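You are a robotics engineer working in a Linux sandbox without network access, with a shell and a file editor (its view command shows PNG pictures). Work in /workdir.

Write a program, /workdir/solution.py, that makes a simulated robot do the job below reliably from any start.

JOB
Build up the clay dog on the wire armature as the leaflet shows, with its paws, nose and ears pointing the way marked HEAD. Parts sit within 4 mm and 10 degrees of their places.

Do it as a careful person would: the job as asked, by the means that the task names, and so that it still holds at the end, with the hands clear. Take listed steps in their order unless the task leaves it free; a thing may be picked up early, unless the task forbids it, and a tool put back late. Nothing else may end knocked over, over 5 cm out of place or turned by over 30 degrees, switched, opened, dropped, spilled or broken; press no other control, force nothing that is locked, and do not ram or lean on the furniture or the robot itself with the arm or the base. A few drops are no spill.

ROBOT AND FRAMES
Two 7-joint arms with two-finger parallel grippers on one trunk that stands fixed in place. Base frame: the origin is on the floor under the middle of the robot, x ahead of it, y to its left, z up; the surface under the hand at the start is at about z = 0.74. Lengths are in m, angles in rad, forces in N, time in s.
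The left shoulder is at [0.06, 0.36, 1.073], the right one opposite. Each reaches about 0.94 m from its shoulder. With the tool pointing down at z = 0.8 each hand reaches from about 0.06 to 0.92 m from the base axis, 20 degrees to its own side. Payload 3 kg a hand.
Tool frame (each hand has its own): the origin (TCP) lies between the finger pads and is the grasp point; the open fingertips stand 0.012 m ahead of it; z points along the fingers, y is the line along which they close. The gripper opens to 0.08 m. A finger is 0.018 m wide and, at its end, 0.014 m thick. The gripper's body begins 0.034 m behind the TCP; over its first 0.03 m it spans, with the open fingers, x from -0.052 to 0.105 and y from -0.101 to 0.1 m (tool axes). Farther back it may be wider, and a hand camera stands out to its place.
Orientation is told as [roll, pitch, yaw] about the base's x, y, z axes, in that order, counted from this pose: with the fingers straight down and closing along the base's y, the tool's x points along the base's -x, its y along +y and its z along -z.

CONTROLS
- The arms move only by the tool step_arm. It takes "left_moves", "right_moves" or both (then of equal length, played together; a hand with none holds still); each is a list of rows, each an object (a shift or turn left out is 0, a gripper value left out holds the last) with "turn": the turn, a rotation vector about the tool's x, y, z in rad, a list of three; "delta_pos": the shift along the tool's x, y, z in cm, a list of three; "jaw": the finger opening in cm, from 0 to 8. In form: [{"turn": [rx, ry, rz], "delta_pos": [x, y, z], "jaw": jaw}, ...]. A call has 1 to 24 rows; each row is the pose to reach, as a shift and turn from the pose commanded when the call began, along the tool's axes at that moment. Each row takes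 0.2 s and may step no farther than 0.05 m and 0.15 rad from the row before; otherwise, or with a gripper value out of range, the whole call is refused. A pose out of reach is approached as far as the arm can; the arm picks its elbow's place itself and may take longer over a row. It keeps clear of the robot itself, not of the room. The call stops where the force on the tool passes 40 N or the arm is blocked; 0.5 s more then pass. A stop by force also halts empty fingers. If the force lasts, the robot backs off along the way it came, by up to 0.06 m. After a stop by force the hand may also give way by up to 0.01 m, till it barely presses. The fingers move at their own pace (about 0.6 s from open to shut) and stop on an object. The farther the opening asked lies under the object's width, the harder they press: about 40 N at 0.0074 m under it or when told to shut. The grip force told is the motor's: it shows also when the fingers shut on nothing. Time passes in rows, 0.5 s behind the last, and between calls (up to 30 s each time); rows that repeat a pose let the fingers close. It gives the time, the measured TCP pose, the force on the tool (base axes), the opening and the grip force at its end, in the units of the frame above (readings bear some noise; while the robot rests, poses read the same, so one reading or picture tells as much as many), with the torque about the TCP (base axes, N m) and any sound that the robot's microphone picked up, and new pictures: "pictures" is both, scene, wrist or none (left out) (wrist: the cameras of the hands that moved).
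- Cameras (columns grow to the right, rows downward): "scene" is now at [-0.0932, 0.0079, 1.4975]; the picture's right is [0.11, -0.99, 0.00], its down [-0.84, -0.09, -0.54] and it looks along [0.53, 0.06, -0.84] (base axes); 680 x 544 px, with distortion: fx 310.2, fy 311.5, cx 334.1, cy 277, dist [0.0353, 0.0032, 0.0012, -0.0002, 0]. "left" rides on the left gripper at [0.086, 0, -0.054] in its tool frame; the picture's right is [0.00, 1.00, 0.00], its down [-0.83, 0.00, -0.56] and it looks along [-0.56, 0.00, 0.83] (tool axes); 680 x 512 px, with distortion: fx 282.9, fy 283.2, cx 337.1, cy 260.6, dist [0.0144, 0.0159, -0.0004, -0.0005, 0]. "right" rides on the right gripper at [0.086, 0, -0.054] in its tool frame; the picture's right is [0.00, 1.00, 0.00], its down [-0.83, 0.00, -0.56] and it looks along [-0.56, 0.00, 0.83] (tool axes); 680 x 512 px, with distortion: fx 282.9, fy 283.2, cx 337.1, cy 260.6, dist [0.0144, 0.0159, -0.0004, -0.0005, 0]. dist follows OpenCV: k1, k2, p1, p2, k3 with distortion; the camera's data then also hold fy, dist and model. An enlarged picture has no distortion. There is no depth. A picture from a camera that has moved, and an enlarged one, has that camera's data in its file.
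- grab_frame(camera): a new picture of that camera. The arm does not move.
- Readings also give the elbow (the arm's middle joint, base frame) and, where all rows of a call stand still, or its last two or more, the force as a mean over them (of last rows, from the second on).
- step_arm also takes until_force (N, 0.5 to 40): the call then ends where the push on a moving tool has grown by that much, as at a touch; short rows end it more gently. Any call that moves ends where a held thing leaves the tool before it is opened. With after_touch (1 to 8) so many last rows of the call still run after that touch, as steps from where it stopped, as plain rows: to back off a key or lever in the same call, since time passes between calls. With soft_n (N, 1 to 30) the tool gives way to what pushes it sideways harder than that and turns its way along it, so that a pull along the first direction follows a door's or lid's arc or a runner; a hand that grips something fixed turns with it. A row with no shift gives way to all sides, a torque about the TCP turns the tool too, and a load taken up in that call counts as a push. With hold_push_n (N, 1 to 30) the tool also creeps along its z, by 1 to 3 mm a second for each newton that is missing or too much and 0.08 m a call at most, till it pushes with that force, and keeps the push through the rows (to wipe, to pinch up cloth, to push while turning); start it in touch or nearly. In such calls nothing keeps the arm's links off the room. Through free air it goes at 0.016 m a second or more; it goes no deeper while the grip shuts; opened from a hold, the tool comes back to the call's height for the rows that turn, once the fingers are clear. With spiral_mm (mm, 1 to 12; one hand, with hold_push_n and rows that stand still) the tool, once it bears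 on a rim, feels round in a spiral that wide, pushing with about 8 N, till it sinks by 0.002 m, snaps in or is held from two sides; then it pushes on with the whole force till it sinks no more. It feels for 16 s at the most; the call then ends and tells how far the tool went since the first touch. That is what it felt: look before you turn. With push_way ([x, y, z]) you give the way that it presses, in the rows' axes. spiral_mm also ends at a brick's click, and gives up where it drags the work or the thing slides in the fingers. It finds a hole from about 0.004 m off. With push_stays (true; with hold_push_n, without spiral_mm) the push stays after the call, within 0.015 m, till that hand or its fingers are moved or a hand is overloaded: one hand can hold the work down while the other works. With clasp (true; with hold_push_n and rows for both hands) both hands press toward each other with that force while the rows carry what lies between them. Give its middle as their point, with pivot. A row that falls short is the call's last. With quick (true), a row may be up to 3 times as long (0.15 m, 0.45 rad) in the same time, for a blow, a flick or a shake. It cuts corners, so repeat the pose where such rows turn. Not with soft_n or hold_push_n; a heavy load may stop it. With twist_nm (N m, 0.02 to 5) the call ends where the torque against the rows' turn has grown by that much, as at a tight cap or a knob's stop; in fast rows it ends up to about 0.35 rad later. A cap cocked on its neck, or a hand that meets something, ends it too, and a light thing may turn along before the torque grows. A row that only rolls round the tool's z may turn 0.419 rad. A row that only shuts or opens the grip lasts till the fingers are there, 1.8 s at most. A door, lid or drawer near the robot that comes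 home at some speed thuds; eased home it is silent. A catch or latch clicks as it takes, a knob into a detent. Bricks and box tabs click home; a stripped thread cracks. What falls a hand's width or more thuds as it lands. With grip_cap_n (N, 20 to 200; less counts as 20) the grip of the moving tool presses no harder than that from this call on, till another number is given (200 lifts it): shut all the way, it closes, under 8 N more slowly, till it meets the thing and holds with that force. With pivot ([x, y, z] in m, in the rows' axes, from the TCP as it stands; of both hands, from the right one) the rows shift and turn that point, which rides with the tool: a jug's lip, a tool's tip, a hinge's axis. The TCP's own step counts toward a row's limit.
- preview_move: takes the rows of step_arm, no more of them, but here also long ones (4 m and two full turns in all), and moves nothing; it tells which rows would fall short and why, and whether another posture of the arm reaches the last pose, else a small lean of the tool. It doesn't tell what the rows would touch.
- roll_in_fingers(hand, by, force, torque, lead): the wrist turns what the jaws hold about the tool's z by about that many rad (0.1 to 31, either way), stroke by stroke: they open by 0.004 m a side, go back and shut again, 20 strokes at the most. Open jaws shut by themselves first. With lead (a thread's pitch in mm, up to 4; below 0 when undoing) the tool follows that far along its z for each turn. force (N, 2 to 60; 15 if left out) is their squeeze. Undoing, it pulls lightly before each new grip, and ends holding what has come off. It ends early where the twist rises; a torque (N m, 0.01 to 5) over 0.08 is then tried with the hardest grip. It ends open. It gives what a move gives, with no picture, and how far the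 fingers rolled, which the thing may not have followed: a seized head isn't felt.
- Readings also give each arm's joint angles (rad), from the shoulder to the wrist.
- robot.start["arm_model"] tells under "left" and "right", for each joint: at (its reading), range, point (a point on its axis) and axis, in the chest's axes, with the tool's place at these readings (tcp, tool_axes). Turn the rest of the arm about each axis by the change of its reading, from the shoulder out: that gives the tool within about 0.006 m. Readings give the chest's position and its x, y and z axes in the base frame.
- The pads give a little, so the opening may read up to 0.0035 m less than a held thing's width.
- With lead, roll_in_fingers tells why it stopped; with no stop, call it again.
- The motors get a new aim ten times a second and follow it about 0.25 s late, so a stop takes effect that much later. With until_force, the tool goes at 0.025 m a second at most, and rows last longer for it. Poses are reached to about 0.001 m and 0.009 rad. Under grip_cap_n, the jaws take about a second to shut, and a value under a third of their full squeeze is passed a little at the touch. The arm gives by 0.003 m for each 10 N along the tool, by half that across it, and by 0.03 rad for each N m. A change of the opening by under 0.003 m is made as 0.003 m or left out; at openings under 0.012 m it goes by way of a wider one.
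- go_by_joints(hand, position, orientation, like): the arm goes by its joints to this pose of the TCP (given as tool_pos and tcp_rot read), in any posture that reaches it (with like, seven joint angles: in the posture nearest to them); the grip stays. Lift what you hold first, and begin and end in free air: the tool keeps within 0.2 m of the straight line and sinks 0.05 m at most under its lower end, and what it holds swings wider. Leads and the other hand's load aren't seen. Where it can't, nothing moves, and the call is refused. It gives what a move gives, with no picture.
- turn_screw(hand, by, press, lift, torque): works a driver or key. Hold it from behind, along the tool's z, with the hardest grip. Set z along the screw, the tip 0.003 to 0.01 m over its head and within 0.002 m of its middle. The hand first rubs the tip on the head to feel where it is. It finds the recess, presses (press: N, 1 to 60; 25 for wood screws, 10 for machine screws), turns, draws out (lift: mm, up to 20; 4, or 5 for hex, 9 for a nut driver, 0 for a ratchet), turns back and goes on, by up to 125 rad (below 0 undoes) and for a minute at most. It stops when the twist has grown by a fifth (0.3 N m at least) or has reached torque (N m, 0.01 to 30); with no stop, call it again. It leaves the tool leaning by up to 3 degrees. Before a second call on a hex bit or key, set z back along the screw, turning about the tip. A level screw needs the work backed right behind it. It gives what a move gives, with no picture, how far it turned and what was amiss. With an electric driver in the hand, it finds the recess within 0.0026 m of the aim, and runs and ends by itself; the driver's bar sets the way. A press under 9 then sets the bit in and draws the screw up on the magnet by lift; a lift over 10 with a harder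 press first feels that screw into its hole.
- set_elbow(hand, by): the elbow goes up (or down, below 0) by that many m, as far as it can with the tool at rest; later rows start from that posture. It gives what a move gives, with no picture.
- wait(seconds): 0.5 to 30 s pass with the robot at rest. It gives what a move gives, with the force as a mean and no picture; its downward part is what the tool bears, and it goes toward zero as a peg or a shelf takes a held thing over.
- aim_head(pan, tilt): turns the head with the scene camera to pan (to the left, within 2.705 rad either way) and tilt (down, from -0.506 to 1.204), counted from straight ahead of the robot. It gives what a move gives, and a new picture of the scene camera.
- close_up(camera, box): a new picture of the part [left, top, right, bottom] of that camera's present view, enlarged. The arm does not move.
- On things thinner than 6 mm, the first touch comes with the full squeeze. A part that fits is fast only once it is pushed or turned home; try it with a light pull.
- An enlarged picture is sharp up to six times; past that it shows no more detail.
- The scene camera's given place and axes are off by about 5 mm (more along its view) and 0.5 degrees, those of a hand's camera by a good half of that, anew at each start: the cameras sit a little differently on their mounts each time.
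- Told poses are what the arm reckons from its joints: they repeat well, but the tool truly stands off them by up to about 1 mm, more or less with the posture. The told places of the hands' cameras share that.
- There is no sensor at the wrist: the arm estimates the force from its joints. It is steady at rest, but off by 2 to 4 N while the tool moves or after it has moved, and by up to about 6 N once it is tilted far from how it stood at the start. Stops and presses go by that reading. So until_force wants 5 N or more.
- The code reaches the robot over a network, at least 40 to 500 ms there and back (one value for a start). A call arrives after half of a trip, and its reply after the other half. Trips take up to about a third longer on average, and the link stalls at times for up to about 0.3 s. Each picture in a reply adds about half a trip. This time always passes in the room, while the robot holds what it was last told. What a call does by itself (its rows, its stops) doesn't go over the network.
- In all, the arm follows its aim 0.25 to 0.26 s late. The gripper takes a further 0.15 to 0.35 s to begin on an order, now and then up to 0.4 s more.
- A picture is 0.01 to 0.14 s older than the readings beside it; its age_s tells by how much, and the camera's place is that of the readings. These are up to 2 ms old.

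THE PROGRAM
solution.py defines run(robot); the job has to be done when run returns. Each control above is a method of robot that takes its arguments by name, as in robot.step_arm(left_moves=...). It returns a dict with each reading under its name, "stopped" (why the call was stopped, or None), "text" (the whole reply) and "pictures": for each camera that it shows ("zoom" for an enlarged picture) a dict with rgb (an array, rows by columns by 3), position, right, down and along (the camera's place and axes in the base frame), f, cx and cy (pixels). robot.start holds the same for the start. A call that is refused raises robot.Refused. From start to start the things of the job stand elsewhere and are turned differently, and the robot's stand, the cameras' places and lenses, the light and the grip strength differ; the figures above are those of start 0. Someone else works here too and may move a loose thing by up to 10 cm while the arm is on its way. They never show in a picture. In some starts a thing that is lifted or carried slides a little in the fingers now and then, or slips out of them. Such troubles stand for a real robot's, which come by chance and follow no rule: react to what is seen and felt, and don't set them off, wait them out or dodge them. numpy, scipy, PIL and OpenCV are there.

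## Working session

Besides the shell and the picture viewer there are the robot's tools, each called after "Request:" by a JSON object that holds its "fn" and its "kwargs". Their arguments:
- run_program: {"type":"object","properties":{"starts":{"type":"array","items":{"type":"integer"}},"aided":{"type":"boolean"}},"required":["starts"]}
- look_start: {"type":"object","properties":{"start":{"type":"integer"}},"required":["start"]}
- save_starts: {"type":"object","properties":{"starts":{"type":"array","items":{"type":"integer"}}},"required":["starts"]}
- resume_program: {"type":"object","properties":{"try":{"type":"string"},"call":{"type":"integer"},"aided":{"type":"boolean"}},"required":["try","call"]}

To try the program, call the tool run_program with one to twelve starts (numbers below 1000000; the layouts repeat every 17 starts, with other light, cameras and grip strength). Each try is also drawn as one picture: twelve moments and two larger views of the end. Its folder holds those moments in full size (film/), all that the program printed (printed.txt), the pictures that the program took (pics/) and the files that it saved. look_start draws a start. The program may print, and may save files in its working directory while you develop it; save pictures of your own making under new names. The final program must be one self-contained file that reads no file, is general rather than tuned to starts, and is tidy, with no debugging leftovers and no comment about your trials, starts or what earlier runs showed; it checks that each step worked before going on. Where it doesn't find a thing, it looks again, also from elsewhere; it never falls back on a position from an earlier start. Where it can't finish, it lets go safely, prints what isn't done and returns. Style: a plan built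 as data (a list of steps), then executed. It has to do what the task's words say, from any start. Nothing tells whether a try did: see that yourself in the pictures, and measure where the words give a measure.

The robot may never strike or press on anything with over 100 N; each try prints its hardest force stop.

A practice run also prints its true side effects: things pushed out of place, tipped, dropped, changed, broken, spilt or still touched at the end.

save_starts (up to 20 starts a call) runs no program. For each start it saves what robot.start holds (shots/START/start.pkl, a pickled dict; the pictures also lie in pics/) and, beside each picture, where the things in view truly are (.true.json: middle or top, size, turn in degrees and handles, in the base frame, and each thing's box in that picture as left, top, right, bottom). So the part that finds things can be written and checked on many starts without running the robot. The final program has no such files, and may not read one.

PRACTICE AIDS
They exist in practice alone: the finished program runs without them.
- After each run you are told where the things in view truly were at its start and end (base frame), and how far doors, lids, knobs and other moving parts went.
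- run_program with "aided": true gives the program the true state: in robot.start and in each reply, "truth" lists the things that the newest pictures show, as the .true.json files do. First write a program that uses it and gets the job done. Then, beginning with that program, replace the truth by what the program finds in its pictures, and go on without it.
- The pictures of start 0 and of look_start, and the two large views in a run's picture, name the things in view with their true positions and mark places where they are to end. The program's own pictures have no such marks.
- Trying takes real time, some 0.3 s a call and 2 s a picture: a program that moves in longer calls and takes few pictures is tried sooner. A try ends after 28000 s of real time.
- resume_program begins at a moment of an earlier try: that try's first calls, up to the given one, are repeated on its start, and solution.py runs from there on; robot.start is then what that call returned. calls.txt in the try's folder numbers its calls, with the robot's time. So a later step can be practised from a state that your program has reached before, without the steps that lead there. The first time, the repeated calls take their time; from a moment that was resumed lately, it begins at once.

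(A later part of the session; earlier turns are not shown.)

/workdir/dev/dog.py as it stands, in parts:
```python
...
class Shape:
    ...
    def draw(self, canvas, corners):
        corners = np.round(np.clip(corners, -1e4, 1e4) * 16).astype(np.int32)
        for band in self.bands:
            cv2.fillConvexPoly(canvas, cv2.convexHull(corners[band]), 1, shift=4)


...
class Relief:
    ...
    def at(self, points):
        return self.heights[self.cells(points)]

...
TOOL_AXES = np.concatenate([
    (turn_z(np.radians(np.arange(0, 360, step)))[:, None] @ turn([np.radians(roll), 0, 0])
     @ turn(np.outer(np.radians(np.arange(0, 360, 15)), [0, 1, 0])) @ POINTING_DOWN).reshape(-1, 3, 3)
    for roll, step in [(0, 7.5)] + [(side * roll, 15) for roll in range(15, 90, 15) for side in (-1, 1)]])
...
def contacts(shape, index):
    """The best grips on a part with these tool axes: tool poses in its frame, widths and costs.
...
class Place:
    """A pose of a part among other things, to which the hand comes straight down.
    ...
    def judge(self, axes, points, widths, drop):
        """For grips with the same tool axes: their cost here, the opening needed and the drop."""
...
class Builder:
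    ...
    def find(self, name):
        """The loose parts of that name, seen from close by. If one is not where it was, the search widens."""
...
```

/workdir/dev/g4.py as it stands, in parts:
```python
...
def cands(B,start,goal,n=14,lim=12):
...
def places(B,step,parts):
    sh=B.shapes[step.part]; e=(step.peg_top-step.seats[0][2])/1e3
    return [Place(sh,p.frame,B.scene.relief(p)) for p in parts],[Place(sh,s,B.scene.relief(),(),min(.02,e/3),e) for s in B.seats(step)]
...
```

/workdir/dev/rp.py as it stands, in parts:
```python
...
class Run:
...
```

View /workdir/runs/018_start170/film.png

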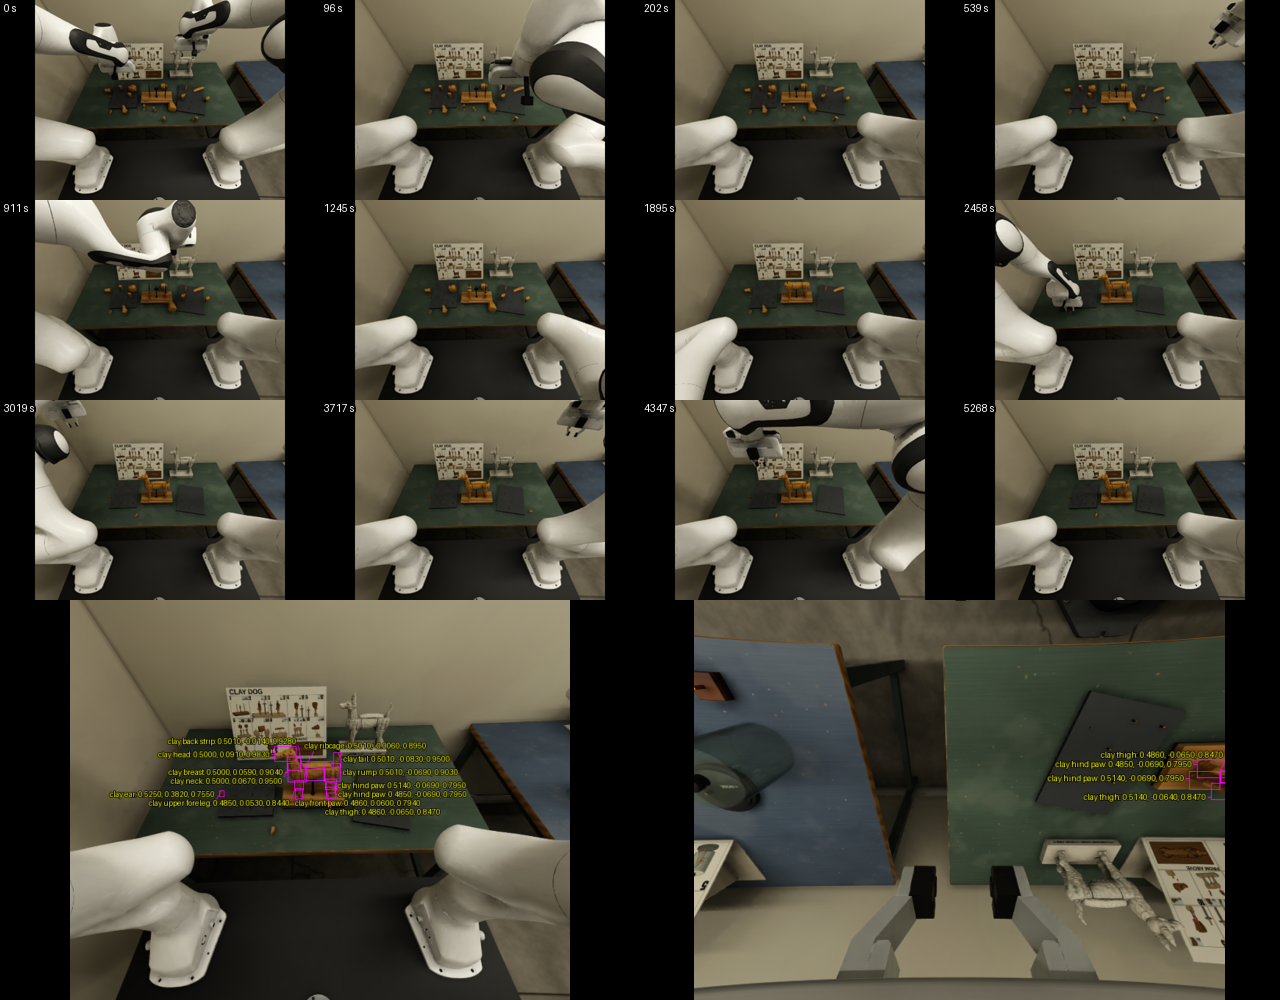

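```bash
cd /workdir/dev; cat rp.py; cat g4.py; cat ed.py; for r in 170 171 172 173 174 175 178 181 182 185; do echo == $r; grep "move ear" ../runs/018_start$r/log.txt | head -5 | cut -c1-220; done; grep "move ear" ../runs/01[567]_start*/log.txt | cut -c9-240 | grep -v "up  [0-9] .*up  0"
```

```text
"""replay helpers"""
from i1 import *
class Run:
    def __init__(s,run):
        s.dir=run if '/' in run else sorted(glob.glob('/workdir/runs/*_start'+run))[-1]; s.L,s.F=run_pics(s.dir)
    def at(s,call):
        (c,name,z),g=wrap.state(s.dir,call); B=wrap.thaw(z,g); s.B=B; s.cams=z['cams']; s.n=c; s.step=[p for p in PLAN if p.part==name][0]
        def look(targets,radius,count,relief=None,**o):
            k=sum(len(B.body.viewpoints(t,count,relief,**o)) for t in targets); idx=[i for i in s.F if i>s.n][:k]; s.n=idx[-1]; s.last=[s.pic(i) for i in idx]; s.idx=idx; return s.last
        B.body.look=look; return B
    def pic(s,i): return picture(s.L,s.F,i,s.cams)
    def truth(s,i,name):
        return [t for t in s.L[i][2].get('truth') or [] if t['name']=='clay '+name]
    def tool(s,i,h):
        b=Body.__new__(Body); b.reading=s.L[i][2]; return b.tool(h)
def sheet(P,parts=(),name='a',cols=3,w=440,blind=False):
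    ims=[]
    for p in P:
        im=p.rgb.copy()
        if blind: im[p.blind]=im[p.blind]*.6+[0,0,100]
        for q in parts:
            try:
                for u in q.shape.outline(p,p.holder@q.frame,.002)[1]: cv2.circle(im,tuple(u.round().astype(int)),1,(0,255,255),-1)
            except Exception: pass
        ims.append(cv2.resize(im,(w,w*3//4),interpolation=cv2.INTER_AREA))
    ims+=[ims[0]*0]*(-len(ims)%cols); cv2.imwrite(f'/workdir/v/{name}.png',np.vstack([np.hstack(ims[i:i+cols]) for i in range(0,len(ims),cols)])[...,::-1])
def show(S,name=None): print([(p.shape.name,(p.centre*1e3).round().astype(int).tolist(),round(float(p.match),2)) for p in S.loose if name in(None,p.shape.name)])
from g1 import *
def cands(B,start,goal,n=14,lim=12):
    arms=B.body.arms; leans=start.awkwardness(TOOL_AXES)+goal.awkwardness(TOOL_AXES); out=[]
    for i in np.flatnonzero(leans<lim):
        ax=TOOL_AXES[i]; P,W,C=contacts(start.shape,i); k=np.argsort(C)[:60]
        if not len(k): continue
        P,W,C=P[k],W[k],C[k]; a,o,_=start.judge(ax,P,W,0); b=goal.judge(ax,P,W,goal.drop)[0]; t=C+a+b; j=t.argmin()
        if t[j]<lim: out.append((C[j],i,pose(ax,P[j]),W[j],o[j],a[j],b[j],leans[i]))
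    out.sort(key=lambda r:r[0]); out=out[:n]; G=np.array([r[2] for r in out]); ms=[]
    S={h:(start.postures(a,G)[1],goal.postures(a,G)[1]) for h,a in arms.items()}
    for k,(c,i,g,w,o,a,b,l) in enumerate(out):
        m=Move(c+a+b+l,g,w,o,start,goal,'left'); ms.append(m)
        print('grip %.1f lean %.1f'%(c,l),' '.join('%s %.1f %.1f'%(h[0],s[0][k],s[1][k]) for h,s in S.items()),re.sub(r'\(.*?\) ','',wrap.desc(m)))
    return ms
def places(B,step,parts):
    sh=B.shapes[step.part]; e=(step.peg_top-step.seats[0][2])/1e3
    return [Place(sh,p.frame,B.scene.relief(p)) for p in parts],[Place(sh,s,B.scene.relief(),(),min(.02,e/3),e) for s in B.seats(step)]
if __name__=='__main__':
    run,call=sys.argv[1].split(':'); R=Run(run); B=R.at(int(call)); S,G=places(B,R.step,B.find(R.step.part))
    ms=cands(B,S[int(sys.argv[2])],G[0]); cv2.imwrite('/workdir/v/a.png',np.vstack([draw(m,250,3) for m in ms[:4]]))
def sub(f,a,b):
    f="/workdir/"+(f if "/" in f or "." in f else "src/"+f+".py"); s=open(f).read(); assert s.count(a)==1,(f,a,s.count(a)); open(f,'w').write(s.replace(a,b))
def cut(f,a,b,new):
    f="/workdir/"+(f if "/" in f or "." in f else "src/"+f+".py"); s=open(f).read(); i=s.index(a); j=s.index(b,i) if b else len(s); open(f,'w').write(s[:i]+new+s[j:])
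== 170
1339 2424s c168 move ear stage 4.1 l w15 | (0.394 0.350) up100 tilt+20 roll -1 az  -4 c0.0 drop0 | (0.374 -0.397) up 97 tilt+23 roll -7 az 131 c0.9 drop3
1399 2557s c187 move ear stage 4.1 l w15 | (0.377 -0.398) up100 tilt+20 roll -0 az 131 c0.0 drop0 | (0.360 0.154) up 97 tilt+23 roll -7 az  -4 c0.9 drop3
1459 2681s c201 move ear stage 3.1 r w15 | (0.357 0.153) up100 tilt -5 roll +2 az 177 c0.0 drop0 | (0.356 0.147) up 97 tilt -8 roll +7 az 132 c0.7 drop3
1520 2807s c213 move ear stage 3.2 r w15 | (0.355 0.149) up100 tilt -5 roll +0 az 131 c0.0 drop0 | (0.360 0.154) up 97 tilt -8 roll +7 az 177 c0.7 drop3
1580 2923s c226 move ear stage 3.1 r w15 | (0.358 0.153) up100 tilt -5 roll +2 az 177 c0.0 drop0 | (0.356 0.147) up 97 tilt -8 roll +7 az 133 c0.7 drop3
== 171
1531 2691s c221 move ear seat 1.4 r w15 | (0.300 0.198) up  0 tilt -0 roll -0 az 126 c0.0 drop0 | (0.490 0.071) up  0 tilt +0 roll +0 az -36 c0.0 drop0
1610 2821s c225 move ear seat 1.6 r w15 | (0.303 0.143) up  0 tilt -0 roll -0 az 111 c0.0 drop0 | (0.490 0.071) up  0 tilt +0 roll +0 az -36 c0.0 drop0
1705 2976s c229 move ear seat 2.1 r w16 | (0.299 0.198) up  0 tilt +0 roll -0 az-165 c0.0 drop0 | (0.511 0.072) up  0 tilt +0 roll +0 az  31 c0.0 drop0
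== 172
208 322s c62 move ear stage 1.9 r w16 | (0.478 0.236) up  0 tilt +0 roll +0 az  72 c0.0 drop0 | (0.620 -0.364) up  0 tilt +0 roll +0 az  72 c0.0 drop0
1786 3129s c206 move ear seat 1.8 l w15 | (0.513 0.427) up  1 tilt+15 roll +0 az -56 c0.0 drop0 | (0.488 0.120) up  0 tilt+15 roll +0 az 145 c0.0 drop0
1851 3241s c209 move ear seat 1.6 r w15 | (0.620 -0.364) up  1 tilt -1 roll -0 az   3 c0.0 drop0 | (0.509 0.121) up  0 tilt +0 roll +0 az -27 c0.0 drop0
== 173
1350 2516s c152 move ear stage 3.8 r w15 | (0.388 0.226) up100 tilt -5 roll +0 az-155 c0.0 drop0 | (0.404 -0.229) up 97 tilt -8 roll +7 az 115 c0.7 drop3
1410 2642s c158 move ear seat 21.1 r w15 | (0.402 -0.229) up 99 tilt+54 roll +8 az 113 c0.0 drop0 | (0.540 0.022) up  0 tilt-45 roll +0 az -15 c2.8 drop2
1473 2758s c161 move ear seat 1.5 r w15 | (0.561 0.210) up  1 tilt +0 roll -1 az 132 c0.0 drop0 | (0.561 0.022) up  0 tilt +0 roll +0 az -37 c0.0 drop0
== 174
208 394s c60 move ear stage 8.0 l w15 | (0.677 0.170) up  0 tilt-15 roll +0 az -20 c0.0 drop0 | (0.360 0.494) up  0 tilt-15 roll +0 az-155 c0.0 drop0
1418 2914s c143 move ear seat 1.8 r w15 | (0.425 0.372) up  1 tilt-15 roll +0 az  59 c0.0 drop0 | (0.490 0.071) up  0 tilt-15 roll +0 az 126 c0.0 drop0
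1482 3048s c146 move ear seat 2.6 l w15 | (0.360 0.493) up  0 tilt+15 roll +0 az  17 c0.0 drop0 | (0.511 0.070) up  0 tilt+15 roll +0 az-151 c0.4 drop1
== 175
1589 3267s c176 move ear seat 1.1 l w15 | (0.613 0.463) up  1 tilt +0 roll +0 az -74 c0.0 drop0 | (0.537 0.169) up  0 tilt +0 roll +0 az -35 c0.0 drop0
1654 3396s c178 move ear seat 2.3 r w16 | (0.457 0.176) up  0 tilt +0 roll +0 az -12 c0.0 drop0 | (0.558 0.170) up  0 tilt +0 roll +0 az-140 c0.0 drop0
== 178
1396 2523s c141 move ear seat 1.9 l w15 | (0.384 0.469) up  0 tilt+15 roll +0 az -19 c0.0 drop0 | (0.490 0.119) up  0 tilt+15 roll +0 az -37 c0.0 drop0
1461 2638s c143 move ear seat 1.7 r w15 | (0.281 0.210) up  0 tilt -0 roll -0 az 162 c0.0 drop0 | (0.511 0.119) up  0 tilt +0 roll +0 az -29 c0.0 drop0
== 181
1376 2446s c156 move ear seat 1.3 l w15 | (0.609 0.442) up  1 tilt +0 roll -0 az-165 c0.0 drop0 | (0.641 0.121) up  0 tilt +0 roll +0 az -37 c0.0 drop0
1472 2601s c161 move ear seat 8.8 l w11 | (0.785 0.368) up  1 tilt+16 roll-15 az-157 c0.0 drop0 | (0.662 0.121) up  0 tilt+15 roll-15 az-135 c0.4 drop1
== 182
1305 2202s c114 move ear seat 1.7 r w15 | (0.522 0.139) up  0 tilt +0 roll +0 az -40 c0.0 drop0 | (0.593 0.070) up  0 tilt +0 roll +0 az 122 c0.0 drop0
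1401 2358s c121 move ear stage 2.0 l w14 | (0.581 0.398) up  1 tilt+16 roll +0 az -83 c0.0 drop0 | (0.445 0.136) up  0 tilt+15 roll +0 az -83 c0.0 drop0
1446 2443s c123 move ear seat 1.2 r w15 | (0.447 0.135) up  0 tilt -0 roll -0 az 128 c0.0 drop0 | (0.614 0.071) up  0 tilt +0 roll +0 az 144 c0.0 drop0
== 185
1572 2635s c189 move ear seat 1.4 l w15 | (0.459 0.357) up  0 tilt+15 roll +0 az -10 c0.0 drop0 | (0.539 0.073) up  0 tilt+15 roll +0 az -45 c0.0 drop0
1637 2739s c200 move ear seat 11.3 l w11 | (0.688 0.349) up  2 tilt+32 roll +1 az-119 c0.0 drop0 | (0.560 0.073) up  0 tilt+30 roll +0 az  15 c0.0 drop0
015_start122/log.txt:1559 2619s c123 move ear seat 13.3 r w14 | (0.388 0.225) up 99 tilt+54 roll +3 az-156 c0.0 drop0 | (0.539 0.021) up  0 tilt-45 roll +0 az -20 c1.4 drop3
016_start136/log.txt:1455 2507s c169 move ear stage 4.7 r w15 | (0.393 0.349) up100 tilt+25 roll -0 az 176 c0.0 drop0 | (0.355 -0.404) up 98 tilt+23 roll +7 az  -3 c0.8 drop3
016_start136/log.txt:1516 2628s c179 move ear seat 13.0 r w15 | (0.357 -0.404) up100 tilt+55 roll -4 az  -3 c0.0 drop0 | (0.491 0.071) up  0 tilt-45 roll +0 az   7 c0.2 drop1
```

```bash
cd /workdir/dev; export OMP_NUM_THREADS=1 OPENBLAS_NUM_THREADS=1; cat g1.py | head -60; cat > h1.py <<'E'
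from g4 import *
R=Run('170'); B=R.at(1367); parts=B.find('ear'); S,G=places(B,R.step,parts); sh=B.shapes['ear']
for r,f in sh.rests: print('rest up%.0f'%np.degrees(np.arccos(r[2,2])),np.round(r[2],2),round(f,3))
for s in S: print(s.frame[:3,3],s.frame[2,:3])
s=min(S,key=lambda s:s.frame[2,2])
for g in G:
    print('goal',g.frame[:3,3]); ms=cands(B,s,g,n=12,lim=30)
    cv2.imwrite('/workdir/v/a.png',np.vstack([draw(m,250,3) for m in ms[:4]]))
E
python3 h1.py; grep -A14 '"ear": (' dog.py | cut -c1-130
```

```text
from rp import *
def draw(m,size=330,k=4):
    """part seen along tool x, y, z with pads"""
    sh=m.start.shape; P=apply(inverse(m.grip),sh.skin); N=sh.normals@m.grip[:3,:3]; out=[]
    for ax,(a,b) in ((1,(0,2)),(0,(1,2)),(2,(1,0))):
        im=np.zeros((size,size,3),np.uint8); f=lambda p:tuple((np.array([p[a],p[b]])*1e3*k+size/2).astype(int))
        for i in np.argsort(-P[:,ax]):
            inpad=abs(P[i,0])<.009 and -.008<P[i,2]<.012; g=int(60+190*abs(N[i,ax])); cv2.circle(im,f(P[i]),4,(g//3,g*2//3,g) if not inpad else (g//3,g,g//3),-1)
        for lo,hi in hand_boxes(m.width)[:4]: cv2.rectangle(im,f(lo),f(hi),(255,255,255),1)
        out.append(im)
    return np.hstack(out)
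def feat(m):
    sh=m.start.shape; P=apply(inverse(m.grip),sh.skin); N=sh.normals@m.grip[:3,:3]; on=(abs(P[:,0])<.009)&(P[:,2]>-.008)&(P[:,2]<.012); s=''
    for side in (1,-1):
        y=side*P[on,1]; w=np.exp((y-y.max())/.0005); w/=w.sum(); s+=' spot %s n %s'%((w@P[on]*1e3).round(1).tolist(),(w@N[on]).round(2).tolist())
    return s
if __name__=='__main__':
  ims=[]
  for a in sys.argv[1:]:
    run,call=a.split(':'); R=Run(run); B=R.at(int(call)); m=B.choose(R.step,B.find(R.step.part)); print(a,wrap.desc(m)[:90],feat(m),[(t['centre'],t['tilt']) for t in R.truth(R.n,R.step.part)],m.start.frame[2,:3].round(2).tolist(),flush=True); ims.append(draw(m))
  cv2.imwrite('/workdir/v/a.png',np.vstack(ims))
rest up111 [-0.9 -0.2 -0.4] 0.406
rest up105 [-0.5 -0.8 -0.3] 0.785
rest up0 [0. 0. 1.] 0.567
rest up94 [ 0.5 -0.9 -0.1] 0.785
rest up97 [ 0.5  0.9 -0.1] 0.785
[0.5 0.4 0.7] [0. 0. 1.]
[ 0.4 -0.4  0.7] [ 0.4  0.9 -0.2]
goal [0.5 0.1 1. ]
    "ear": ("z", [], """
           0  65  66  68  70  69  68  71  72  74  75  75  73  72  71  74  73  72  68  68  68  68  67  66  66
          22  72  75  74  76  77  75  76  76  77  77  76  74  74  73  77  79  78  74  72  70  69  69  71  70
          67  67  77  80  79  74  71  74  74  73  73  74  76  77  75  72  72  72  72  72  71  70  71  72  68
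         112  55  52  59  62  60  68  71  69  70  73  76  80  81  78  73  67  63  61  65  68  69  68  67  63
         156  48  38  45  48  48  52  57  60  64  67  72  76  76  74  70  66  61  59  60  63  61  59  59  56
         201  19  19  26  32  35  40  47  54  62  70  72  73  72  68  62  58  53  50  45  41  36  33  29  24
         223   6   7  14  20  25  31  39  46  53  62  66  69  69  65  59  55  49  42  37  32  27  24  19  13
         268  -5  -3   1   4   8  15  22  28  36  43  47  51  53  51  47  42  35  28  22  16  10   5  -1  -3
         290 -19 -19 -16 -11  -6   3  12  20  28  34  38  42  43  41  37  33  27  19  10   2  -5 -10 -14 -17"""),
}


def loft(levels, reach, axis="z"):
    """The corners of each slice, and the normals of the faces below, between and above the slices."""Traceback (most recent call last):
  File "/workdir/dev/h1.py", line 7, in <module>
    print('goal',g.frame[:3,3]); ms=cands(B,s,g,n=12,lim=30)
                                    ~~~~~^^^^^^^^^^^^^^^^^^^
  File "/workdir/dev/g4.py", line 10, in cands
    S={h:(start.postures(a,G)[1],goal.postures(a,G)[1]) for h,a in arms.items()}
          ~~~~~~~~~~~~~~^^^^^
  File "/workdir/dev/dog.py", line 1226, in postures
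    tools = self.frame @ grips
            ~~~~~~~~~~~^~~~~~~
ValueError: matmul: Input operand 1 has a mismatch in its core dimension 0, with gufunc signature (n?,k),(k,m?)->(n?,m?) (size 0 is different from 4)
```

```bash
cd /workdir/dev; export OMP_NUM_THREADS=1 OPENBLAS_NUM_THREADS=1; grep -A8 "move ear seat 21" ../runs/018_start173/log.txt | cut -c1-200;  grep -A8 "move ear seat 13" ../runs/016_start136/log.txt | cut -c1-200; cat > h1.py <<'E'
from g4 import *
import dog
def awk(self, axes):
    axes = self.frame[:3, :3] @ axes
    _, roll, upright = axes[:, 2].T
    cost = 2.5 * (1 + upright) + 12 * roll ** 2
    return np.where((upright < (0.05 if self.entry else -0.47)) & (np.abs(roll) < 0.43), cost, np.inf)
dog.Place.awkwardness=awk
for run,call in (('170',1307),('170',1367),('173',1318)):
  R=Run(run); B=R.at(call); parts=B.find('ear'); S,G=places(B,R.step,parts); sh=B.shapes['ear']
  s=min(S,key=lambda s:s.frame[2,2]); print(run,call,s.frame[2,:3].round(2).tolist())
  for g in G:
    print('goal',g.frame[:3,3].round(3).tolist())
    try: ms=cands(B,s,g,n=8,lim=30)
    except ValueError: print('none'); continue
    cv2.imwrite('/workdir/v/a.png',np.vstack([draw(m,250,4) for m in ms[:4]]))
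E
python3 h1.py
```

```text
1410 2642s c158 move ear seat 21.1 r w15 | (0.402 -0.229) up 99 tilt+54 roll +8 az 113 c0.0 drop0 | (0.540 0.022) up  0 tilt-45 roll +0 az -15 c2.8 drop2
1417 2662s c158 grasp 14.6 13.2 [-0.1, -0.1, 0.2, -0.2, 0.2, 0.4]
1429 2685s c159 measure ear right [-0.3, -1.7, -3.9, 0.2, -0.2, 0.4] 0.96
1433 2694s c159  hover [-0.2, -0.1, -0.1, -0.0, -0.3, 0.5]
1434 2696s c159  peck 6.2 None [0.2, 1.9, 1.4]
1457 2731s c159 inspect ear [-0.0, 0.1, -3.1, 0.3, 0.0, -0.2] 0.84
1457 2731s c159 ATTEMPT ear
1473 2758s c161 move ear seat 1.5 r w15 | (0.561 0.210) up  1 tilt +0 roll -1 az 132 c0.0 drop0 | (0.561 0.022) up  0 tilt +0 roll +0 az -37 c0.0 drop0
1480 2773s c161 grasp 14.9 13.9 [-0.1, 0.0, 0.1, 0.7, 0.2, 0.3]
1516 2628s c179 move ear seat 13.0 r w15 | (0.357 -0.404) up100 tilt+55 roll -4 az  -3 c0.0 drop0 | (0.491 0.071) up  0 tilt-45 roll +0 az   7 c0.2 drop1
1523 2651s c179 grasp 15.0 13.6 [-0.1, -0.1, -0.0, -0.1, -0.4, 0.1]
1535 2671s c179 measure ear right [1.1, 1.9, -2.8, -0.2, -0.7, 0.7] 0.96
1539 2683s c179  hover [0.2, 0.3, 0.1, 0.0, -0.2, 0.1]
1540 2685s c179  peck 7.6 None [-4.3, 0.2, 0.5]
1563 2720s c180 inspect ear [0.4, 0.7, -5.3, 0.3, -0.2, -0.1] 0.57
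1570 2737s c182 grasp 14.6 13.6 [0.1, 0.1, -0.4, 0.2, 0.5, 0.4]
1594 2770s c183 inspect ear [0.0, -0.3, 0.0, -0.4, 0.2, 0.1] 0.58
1594 2770s c183 ATTEMPT ear
170 1307 [0.39, 0.91, -0.17]
goal [0.491, 0.07, 0.994]
grip 4.9 lean 2.5 l inf inf r 0.7 1.6 7.9 l w15 | up100 tilt-10 roll -1 az  -4 c0.0 drop0 | up  0 tilt+90 roll +0 az 158 c0.5 drop2
grip 5.9 lean 2.5 l inf inf r 0.6 inf 8.5 l w15 | up100 tilt+10 roll +1 az 176 c0.0 drop0 | up  0 tilt-90 roll +0 az -22 c0.0 drop0
goal [0.512, 0.07, 0.994]
none
170 1367 [0.38, 0.91, -0.18]
goal [0.491, 0.07, 0.994]
grip 4.9 lean 2.5 l inf inf r 1.8 1.6 7.9 l w15 | up100 tilt-10 roll -0 az 131 c0.0 drop0 | up  0 tilt+90 roll +0 az 158 c0.5 drop2
grip 5.9 lean 2.5 l inf inf r 1.5 inf 8.5 l w15 | up100 tilt+10 roll +0 az -49 c0.0 drop0 | up  0 tilt-90 roll +0 az -22 c0.0 drop0
goal [0.512, 0.07, 0.994]
none
173 1318 [0.38, 0.91, -0.17]
goal [0.54, 0.022, 0.993]
grip 4.9 lean 2.5 l inf inf r 0.5 1.7 7.9 l w15 | up100 tilt-10 roll -0 az  25 c0.0 drop0 | up  0 tilt+90 roll +0 az 158 c0.5 drop2
grip 5.9 lean 2.5 l inf inf r 0.5 inf 8.5 l w15 | up100 tilt+10 roll +0 az-155 c0.0 drop0 | up  0 tilt-90 roll +0 az -22 c0.0 drop0
goal [0.561, 0.022, 0.993]
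none
```

```bash
cd /workdir/dev; export OMP_NUM_THREADS=1 OPENBLAS_NUM_THREADS=1; cat > h2.py <<'E'
from g4 import *
import dog
R=Run('170'); B=R.at(1367); parts=B.find('ear'); S,G=places(B,R.step,parts); sh=B.shapes['ear']
s=min(S,key=lambda s:s.frame[2,2]); g=G[0]
for i,ax in enumerate(TOOL_AXES):
    A=s.frame[:3,:3]@ax; Gx=g.frame[:3,:3]@ax
    if A[2,2]>-.47 or abs(A[2,1])>.3 or Gx[2,2]>.05 or abs(Gx[2,1])>.1 or A[2,0]*0+ (ax[:,1]@[.9,-.4,0])<0: continue
    P,W,C=contacts(sh,i)
    if not len(P): continue
    a=s.judge(ax,P,W,0)[0]; b,_,d=g.judge(ax,P,W,.01); t=C+a; j=t.argmin(); u=t+b; k=u.argmin()
    print('tilt %+3.0f roll %+3.0f -> %+3.0f az %4.0f n%3d best %.1f  with start %.1f  all %.1f (grip %.1f start %.1f goal %.1f drop %.1f)'%(np.degrees(np.arctan2(A[2,0],-A[2,2])),np.degrees(np.arcsin(A[2,1])),np.degrees(np.arctan2(Gx[2,0],-Gx[2,2])),np.degrees(np.arctan2(ax[1,1],ax[0,1])),len(P),C.min(),t[j],u[k],C[k],a[k],b[k],d[k]*1e3))
E
python3 h2.py | sort -k2,2n -k8,8n | awk '$4>-14 && $4<14'
```

```text
tilt +10 roll  -7 -> -90 az  -30 n 68 best 0.8  with start 6.2  all 7.7 (grip 6.2 start 0.0 goal 1.5 drop 6.0)
tilt +25 roll  -7 -> -75 az  -30 n 79 best 0.7  with start 9.5  all inf (grip 19.6 start inf goal 0.0 drop 0.0)
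tilt +40 roll  -7 -> -60 az  -30 n 81 best 0.7  with start 7.1  all 10.8 (grip 8.6 start 0.0 goal 2.2 drop 8.9)
tilt +55 roll  -7 -> -45 az  -30 n 86 best 0.7  with start inf  all inf (grip 16.2 start inf goal 0.0 drop 0.0)
tilt +10 roll  +0 -> -90 az  -22 n 67 best 1.1  with start 1.5  all 3.0 (grip 1.5 start 0.0 goal 1.5 drop 6.0)
tilt +25 roll  +0 -> -75 az  -22 n 66 best 1.0  with start 2.6  all 5.9 (grip 5.0 start 0.0 goal 0.9 drop 3.8)
tilt +40 roll  +0 -> -60 az  -22 n 77 best 0.8  with start 2.7  all 7.4 (grip 2.7 start 0.0 goal 4.7 drop 10.0)
tilt +55 roll  +0 -> -45 az  -22 n 84 best 0.9  with start 13.3  all 15.3 (grip 13.3 start 0.0 goal 1.9 drop 7.7)
tilt +10 roll  +8 -> -90 az  -15 n 68 best 1.3  with start 5.4  all 7.6 (grip 4.7 start 0.7 goal 2.2 drop 9.0)
tilt +25 roll  +8 -> -75 az  -15 n 67 best 1.4  with start 8.6  all 11.2 (grip 6.7 start 2.2 goal 2.3 drop 9.1)
tilt +40 roll  +8 -> -60 az  -15 n 81 best 1.4  with start 6.5  all inf (grip 24.8 start inf goal 0.0 drop 0.0)
tilt +55 roll  +8 -> -45 az  -15 n 84 best 1.1  with start 17.3  all 18.5 (grip 17.3 start 0.0 goal 1.2 drop 4.8)
```

```bash
cd /workdir; for f in runs/01[678]_start*/log.txt; do grep " move " $f | awk -v f=$f '{ if ($0 ~ / stage /) {n++; s=s "\n   " substr($0,1,200)} else { if (n>1 && n<8) print f s; n=0; s=""} }'; done; grep -h " move " runs/01[678]_start*/log.txt | grep " seat " | sed -E 's/.* move (.*) seat ([0-9.]+) .*/\1:\2/' | awk -F: '$2>9' | sort | tr '\n' ' '
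```

```text
runs/016_start141/log.txt
   811 1489s c120 move thigh stage 6.8 r w38 | (0.760 -0.145) up180 tilt-15 roll -0 az -11 c0.0 drop0 | (0.559 -0.450) up180 tilt-15 roll +0 az 169 c0.0 drop0
   856 1584s c124 move thigh stage 4.9 r w16 | (0.560 -0.449) up180 tilt-45 roll +0 az  87 c0.0 drop0 | (0.559 -0.416) up 90 tilt+45 roll -3 az  90 c0.0 drop0
   901 1676s c134 move thigh stage 4.0 r w53 | (0.544 -0.404) up 86 tilt +5 roll +2 az  -5 c0.0 drop0 | (0.563 -0.416) up 82 tilt+45 roll +5 az  -7 c0.1 drop1
   947 1778s c141 move thigh stage 6.9 r w40 | (0.563 -0.414) up 82 tilt+37 roll -4 az-106 c0.0 drop0 | (0.564 -0.447) up  0 tilt-45 roll +0 az  70 c0.0 drop0
runs/016_start147/log.txt
   705 1214s c101 move thigh stage 21.0 r w51 | (0.641 -0.333) up 87 tilt-25 roll -9 az 171 c2.2 drop0 | (0.523 0.173) up 80 tilt+15 roll -5 az  86 c1.2 drop5
   765 1338s c121 move thigh stage 2.8 r w52 | (0.524 0.174) up 79 tilt +3 roll -1 az  93 c0.0 drop0 | (0.553 -0.313) up 80 tilt -0 roll -3 az   3 c0.1 drop0
runs/017_start160/log.txt
   191 298s c83 move head stage 6.2 l w36 | (0.600 0.224) up  0 tilt +0 roll-15 az  17 c0.0 drop0 | (0.599 0.008) up  0 tilt +0 roll-15 az-163 c0.0 drop0
   235 401s c90 move head stage 2.8 l w36 | (0.597 0.007) up  0 tilt -0 roll -0 az  32 c0.0 drop0 | (0.599 0.008) up  0 tilt -0 roll -0 az  32 c0.0 drop0
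   280 490s c99 move head stage 2.8 l w36 | (0.597 0.007) up  0 tilt -0 roll -0 az  32 c0.0 drop0 | (0.599 0.008) up  0 tilt -0 roll -0 az  32 c0.0 drop0
runs/017_start160/log.txt
   470 847s c139 move hind paw stage 3.9 r w25 | (0.577 -0.227) up 91 tilt +1 roll +2 az   5 c0.0 drop0 | (0.544 -0.451) up 90 tilt +0 roll +2 az  50 c0.0 drop0
   531 967s c157 move hind paw stage 7.8 r w25 | (0.543 -0.450) up 90 tilt+44 roll -5 az  34 c0.0 drop0 | (0.441 -0.424) up  0 tilt-45 roll+15 az 135 c0.0 drop0
runs/017_start168/log.txt
   621 1133s c152 move upper foreleg stage 7.9 l w31 | (0.408 0.422) up 85 tilt +5 roll -7 az -17 c0.0 drop0 | (0.392 0.159) up 84 tilt +6 roll -4 az-107 c0.0 drop0
   681 1270s c170 move upper foreleg stage 13.4 l w32 | (0.407 0.421) up 85 tilt-27 roll -8 az -33 c0.0 drop0 | (0.400 0.184) up  0 tilt+60 roll-15 az -11 c0.3 drop1
runs/018_start171/log.txt
   1084 1888s c180 move ribcage stage 13.0 l w60 | (0.324 -0.093) up113 tilt+49 roll +7 az-142 c0.0 drop0 | (0.547 -0.328) up 86 tilt-47 roll +4 az   5 c2.7 drop11
   1105 1937s c193 move ribcage stage 6.6 r w68 | (0.324 -0.093) up113 tilt+23 roll -3 az -48 c0.0 drop0 | (0.427 -0.453) up 66 tilt-24 roll +7 az  88 c0.0 drop0
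   1149 2029s c203 move ribcage stage 7.8 r w68 | (0.426 -0.452) up 65 tilt+35 roll +6 az  88 c0.7 drop0 | (0.430 -0.426) up  0 tilt-30 roll +0 az  92 c0.7 drop0
runs/018_start172/log.txt
   669 1163s c135 move upper foreleg stage 10.3 l w24 | (0.316 0.364) up 86 tilt+38 roll+14 az -32 c0.0 drop0 | (0.374 0.072) up 88 tilt+36 roll+15 az -76 c0.2 drop1
   728 1293s c147 move upper foreleg stage 6.9 r w26 | (0.308 0.343) up 83 tilt+22 roll -1 az -33 c0.0 drop0 | (0.354 0.122) up 83 tilt+22 roll +0 az 102 c0.0 drop0
runs/018_start175/log.txt
   394 798s c90 move hind paw stage 7.6 l w25 | (0.385 -0.263) up 90 tilt-30 roll +1 az   7 c0.0 drop0 | (0.396 0.230) up  0 tilt+60 roll +0 az  96 c0.0 drop0
   506 1021s c102 move hind paw stage 8.2 l w25 | (0.412 -0.337) up 90 tilt-30 roll +3 az  -5 c0.0 drop0 | (0.396 0.230) up  0 tilt+60 roll +0 az  82 c0.0 drop0
runs/018_start175/log.txt
   922 1900s c138 move thigh stage 6.7 r w38 | (0.760 -0.146) up180 tilt-15 roll +0 az -11 c0.0 drop0 | (0.564 -0.450) up180 tilt-15 roll +0 az 169 c0.0 drop0
   967 1998s c141 move thigh stage 5.0 r w16 | (0.564 -0.449) up180 tilt-45 roll +0 az  87 c0.0 drop0 | (0.564 -0.416) up 90 tilt+45 roll -3 az  90 c0.0 drop0
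   1012 2097s c148 move thigh stage 4.0 r w53 | (0.551 -0.404) up 86 tilt +5 roll +2 az  -4 c0.0 drop0 | (0.567 -0.416) up 82 tilt+45 roll +5 az  -6 c0.1 drop1
runs/018_start185/log.txt
   273 433s c75 move front paw stage 1.0 l w16 | (0.719 0.223) up  0 tilt -0 roll +0 az  19 c0.0 drop0 | (0.606 0.244) up  0 tilt +0 roll +0 az-161 c0.0 drop0
   337 536s c94 move front paw stage 11.4 l w53 | (0.715 0.278) up 90 tilt -3 roll -3 az  -5 c0.0 drop0 | (0.401 0.482) up 90 tilt -1 roll -4 az -49 c0.0 drop0
   383 635s c101 move front paw stage 4.6 l w18 | (0.401 0.483) up 90 tilt-30 roll +3 az-125 c0.0 drop0 | (0.401 0.184) up  0 tilt+60 roll +0 az  52 c0.0 drop0
back strip:14.1 back strip:15.2 back strip:15.3 ear:11.3 ear:13.0 ear:21.0 ear:21.1 head:13.0 hind paw:10.7 thigh:11.0 upper foreleg:10.0 upper foreleg:13.5 
```

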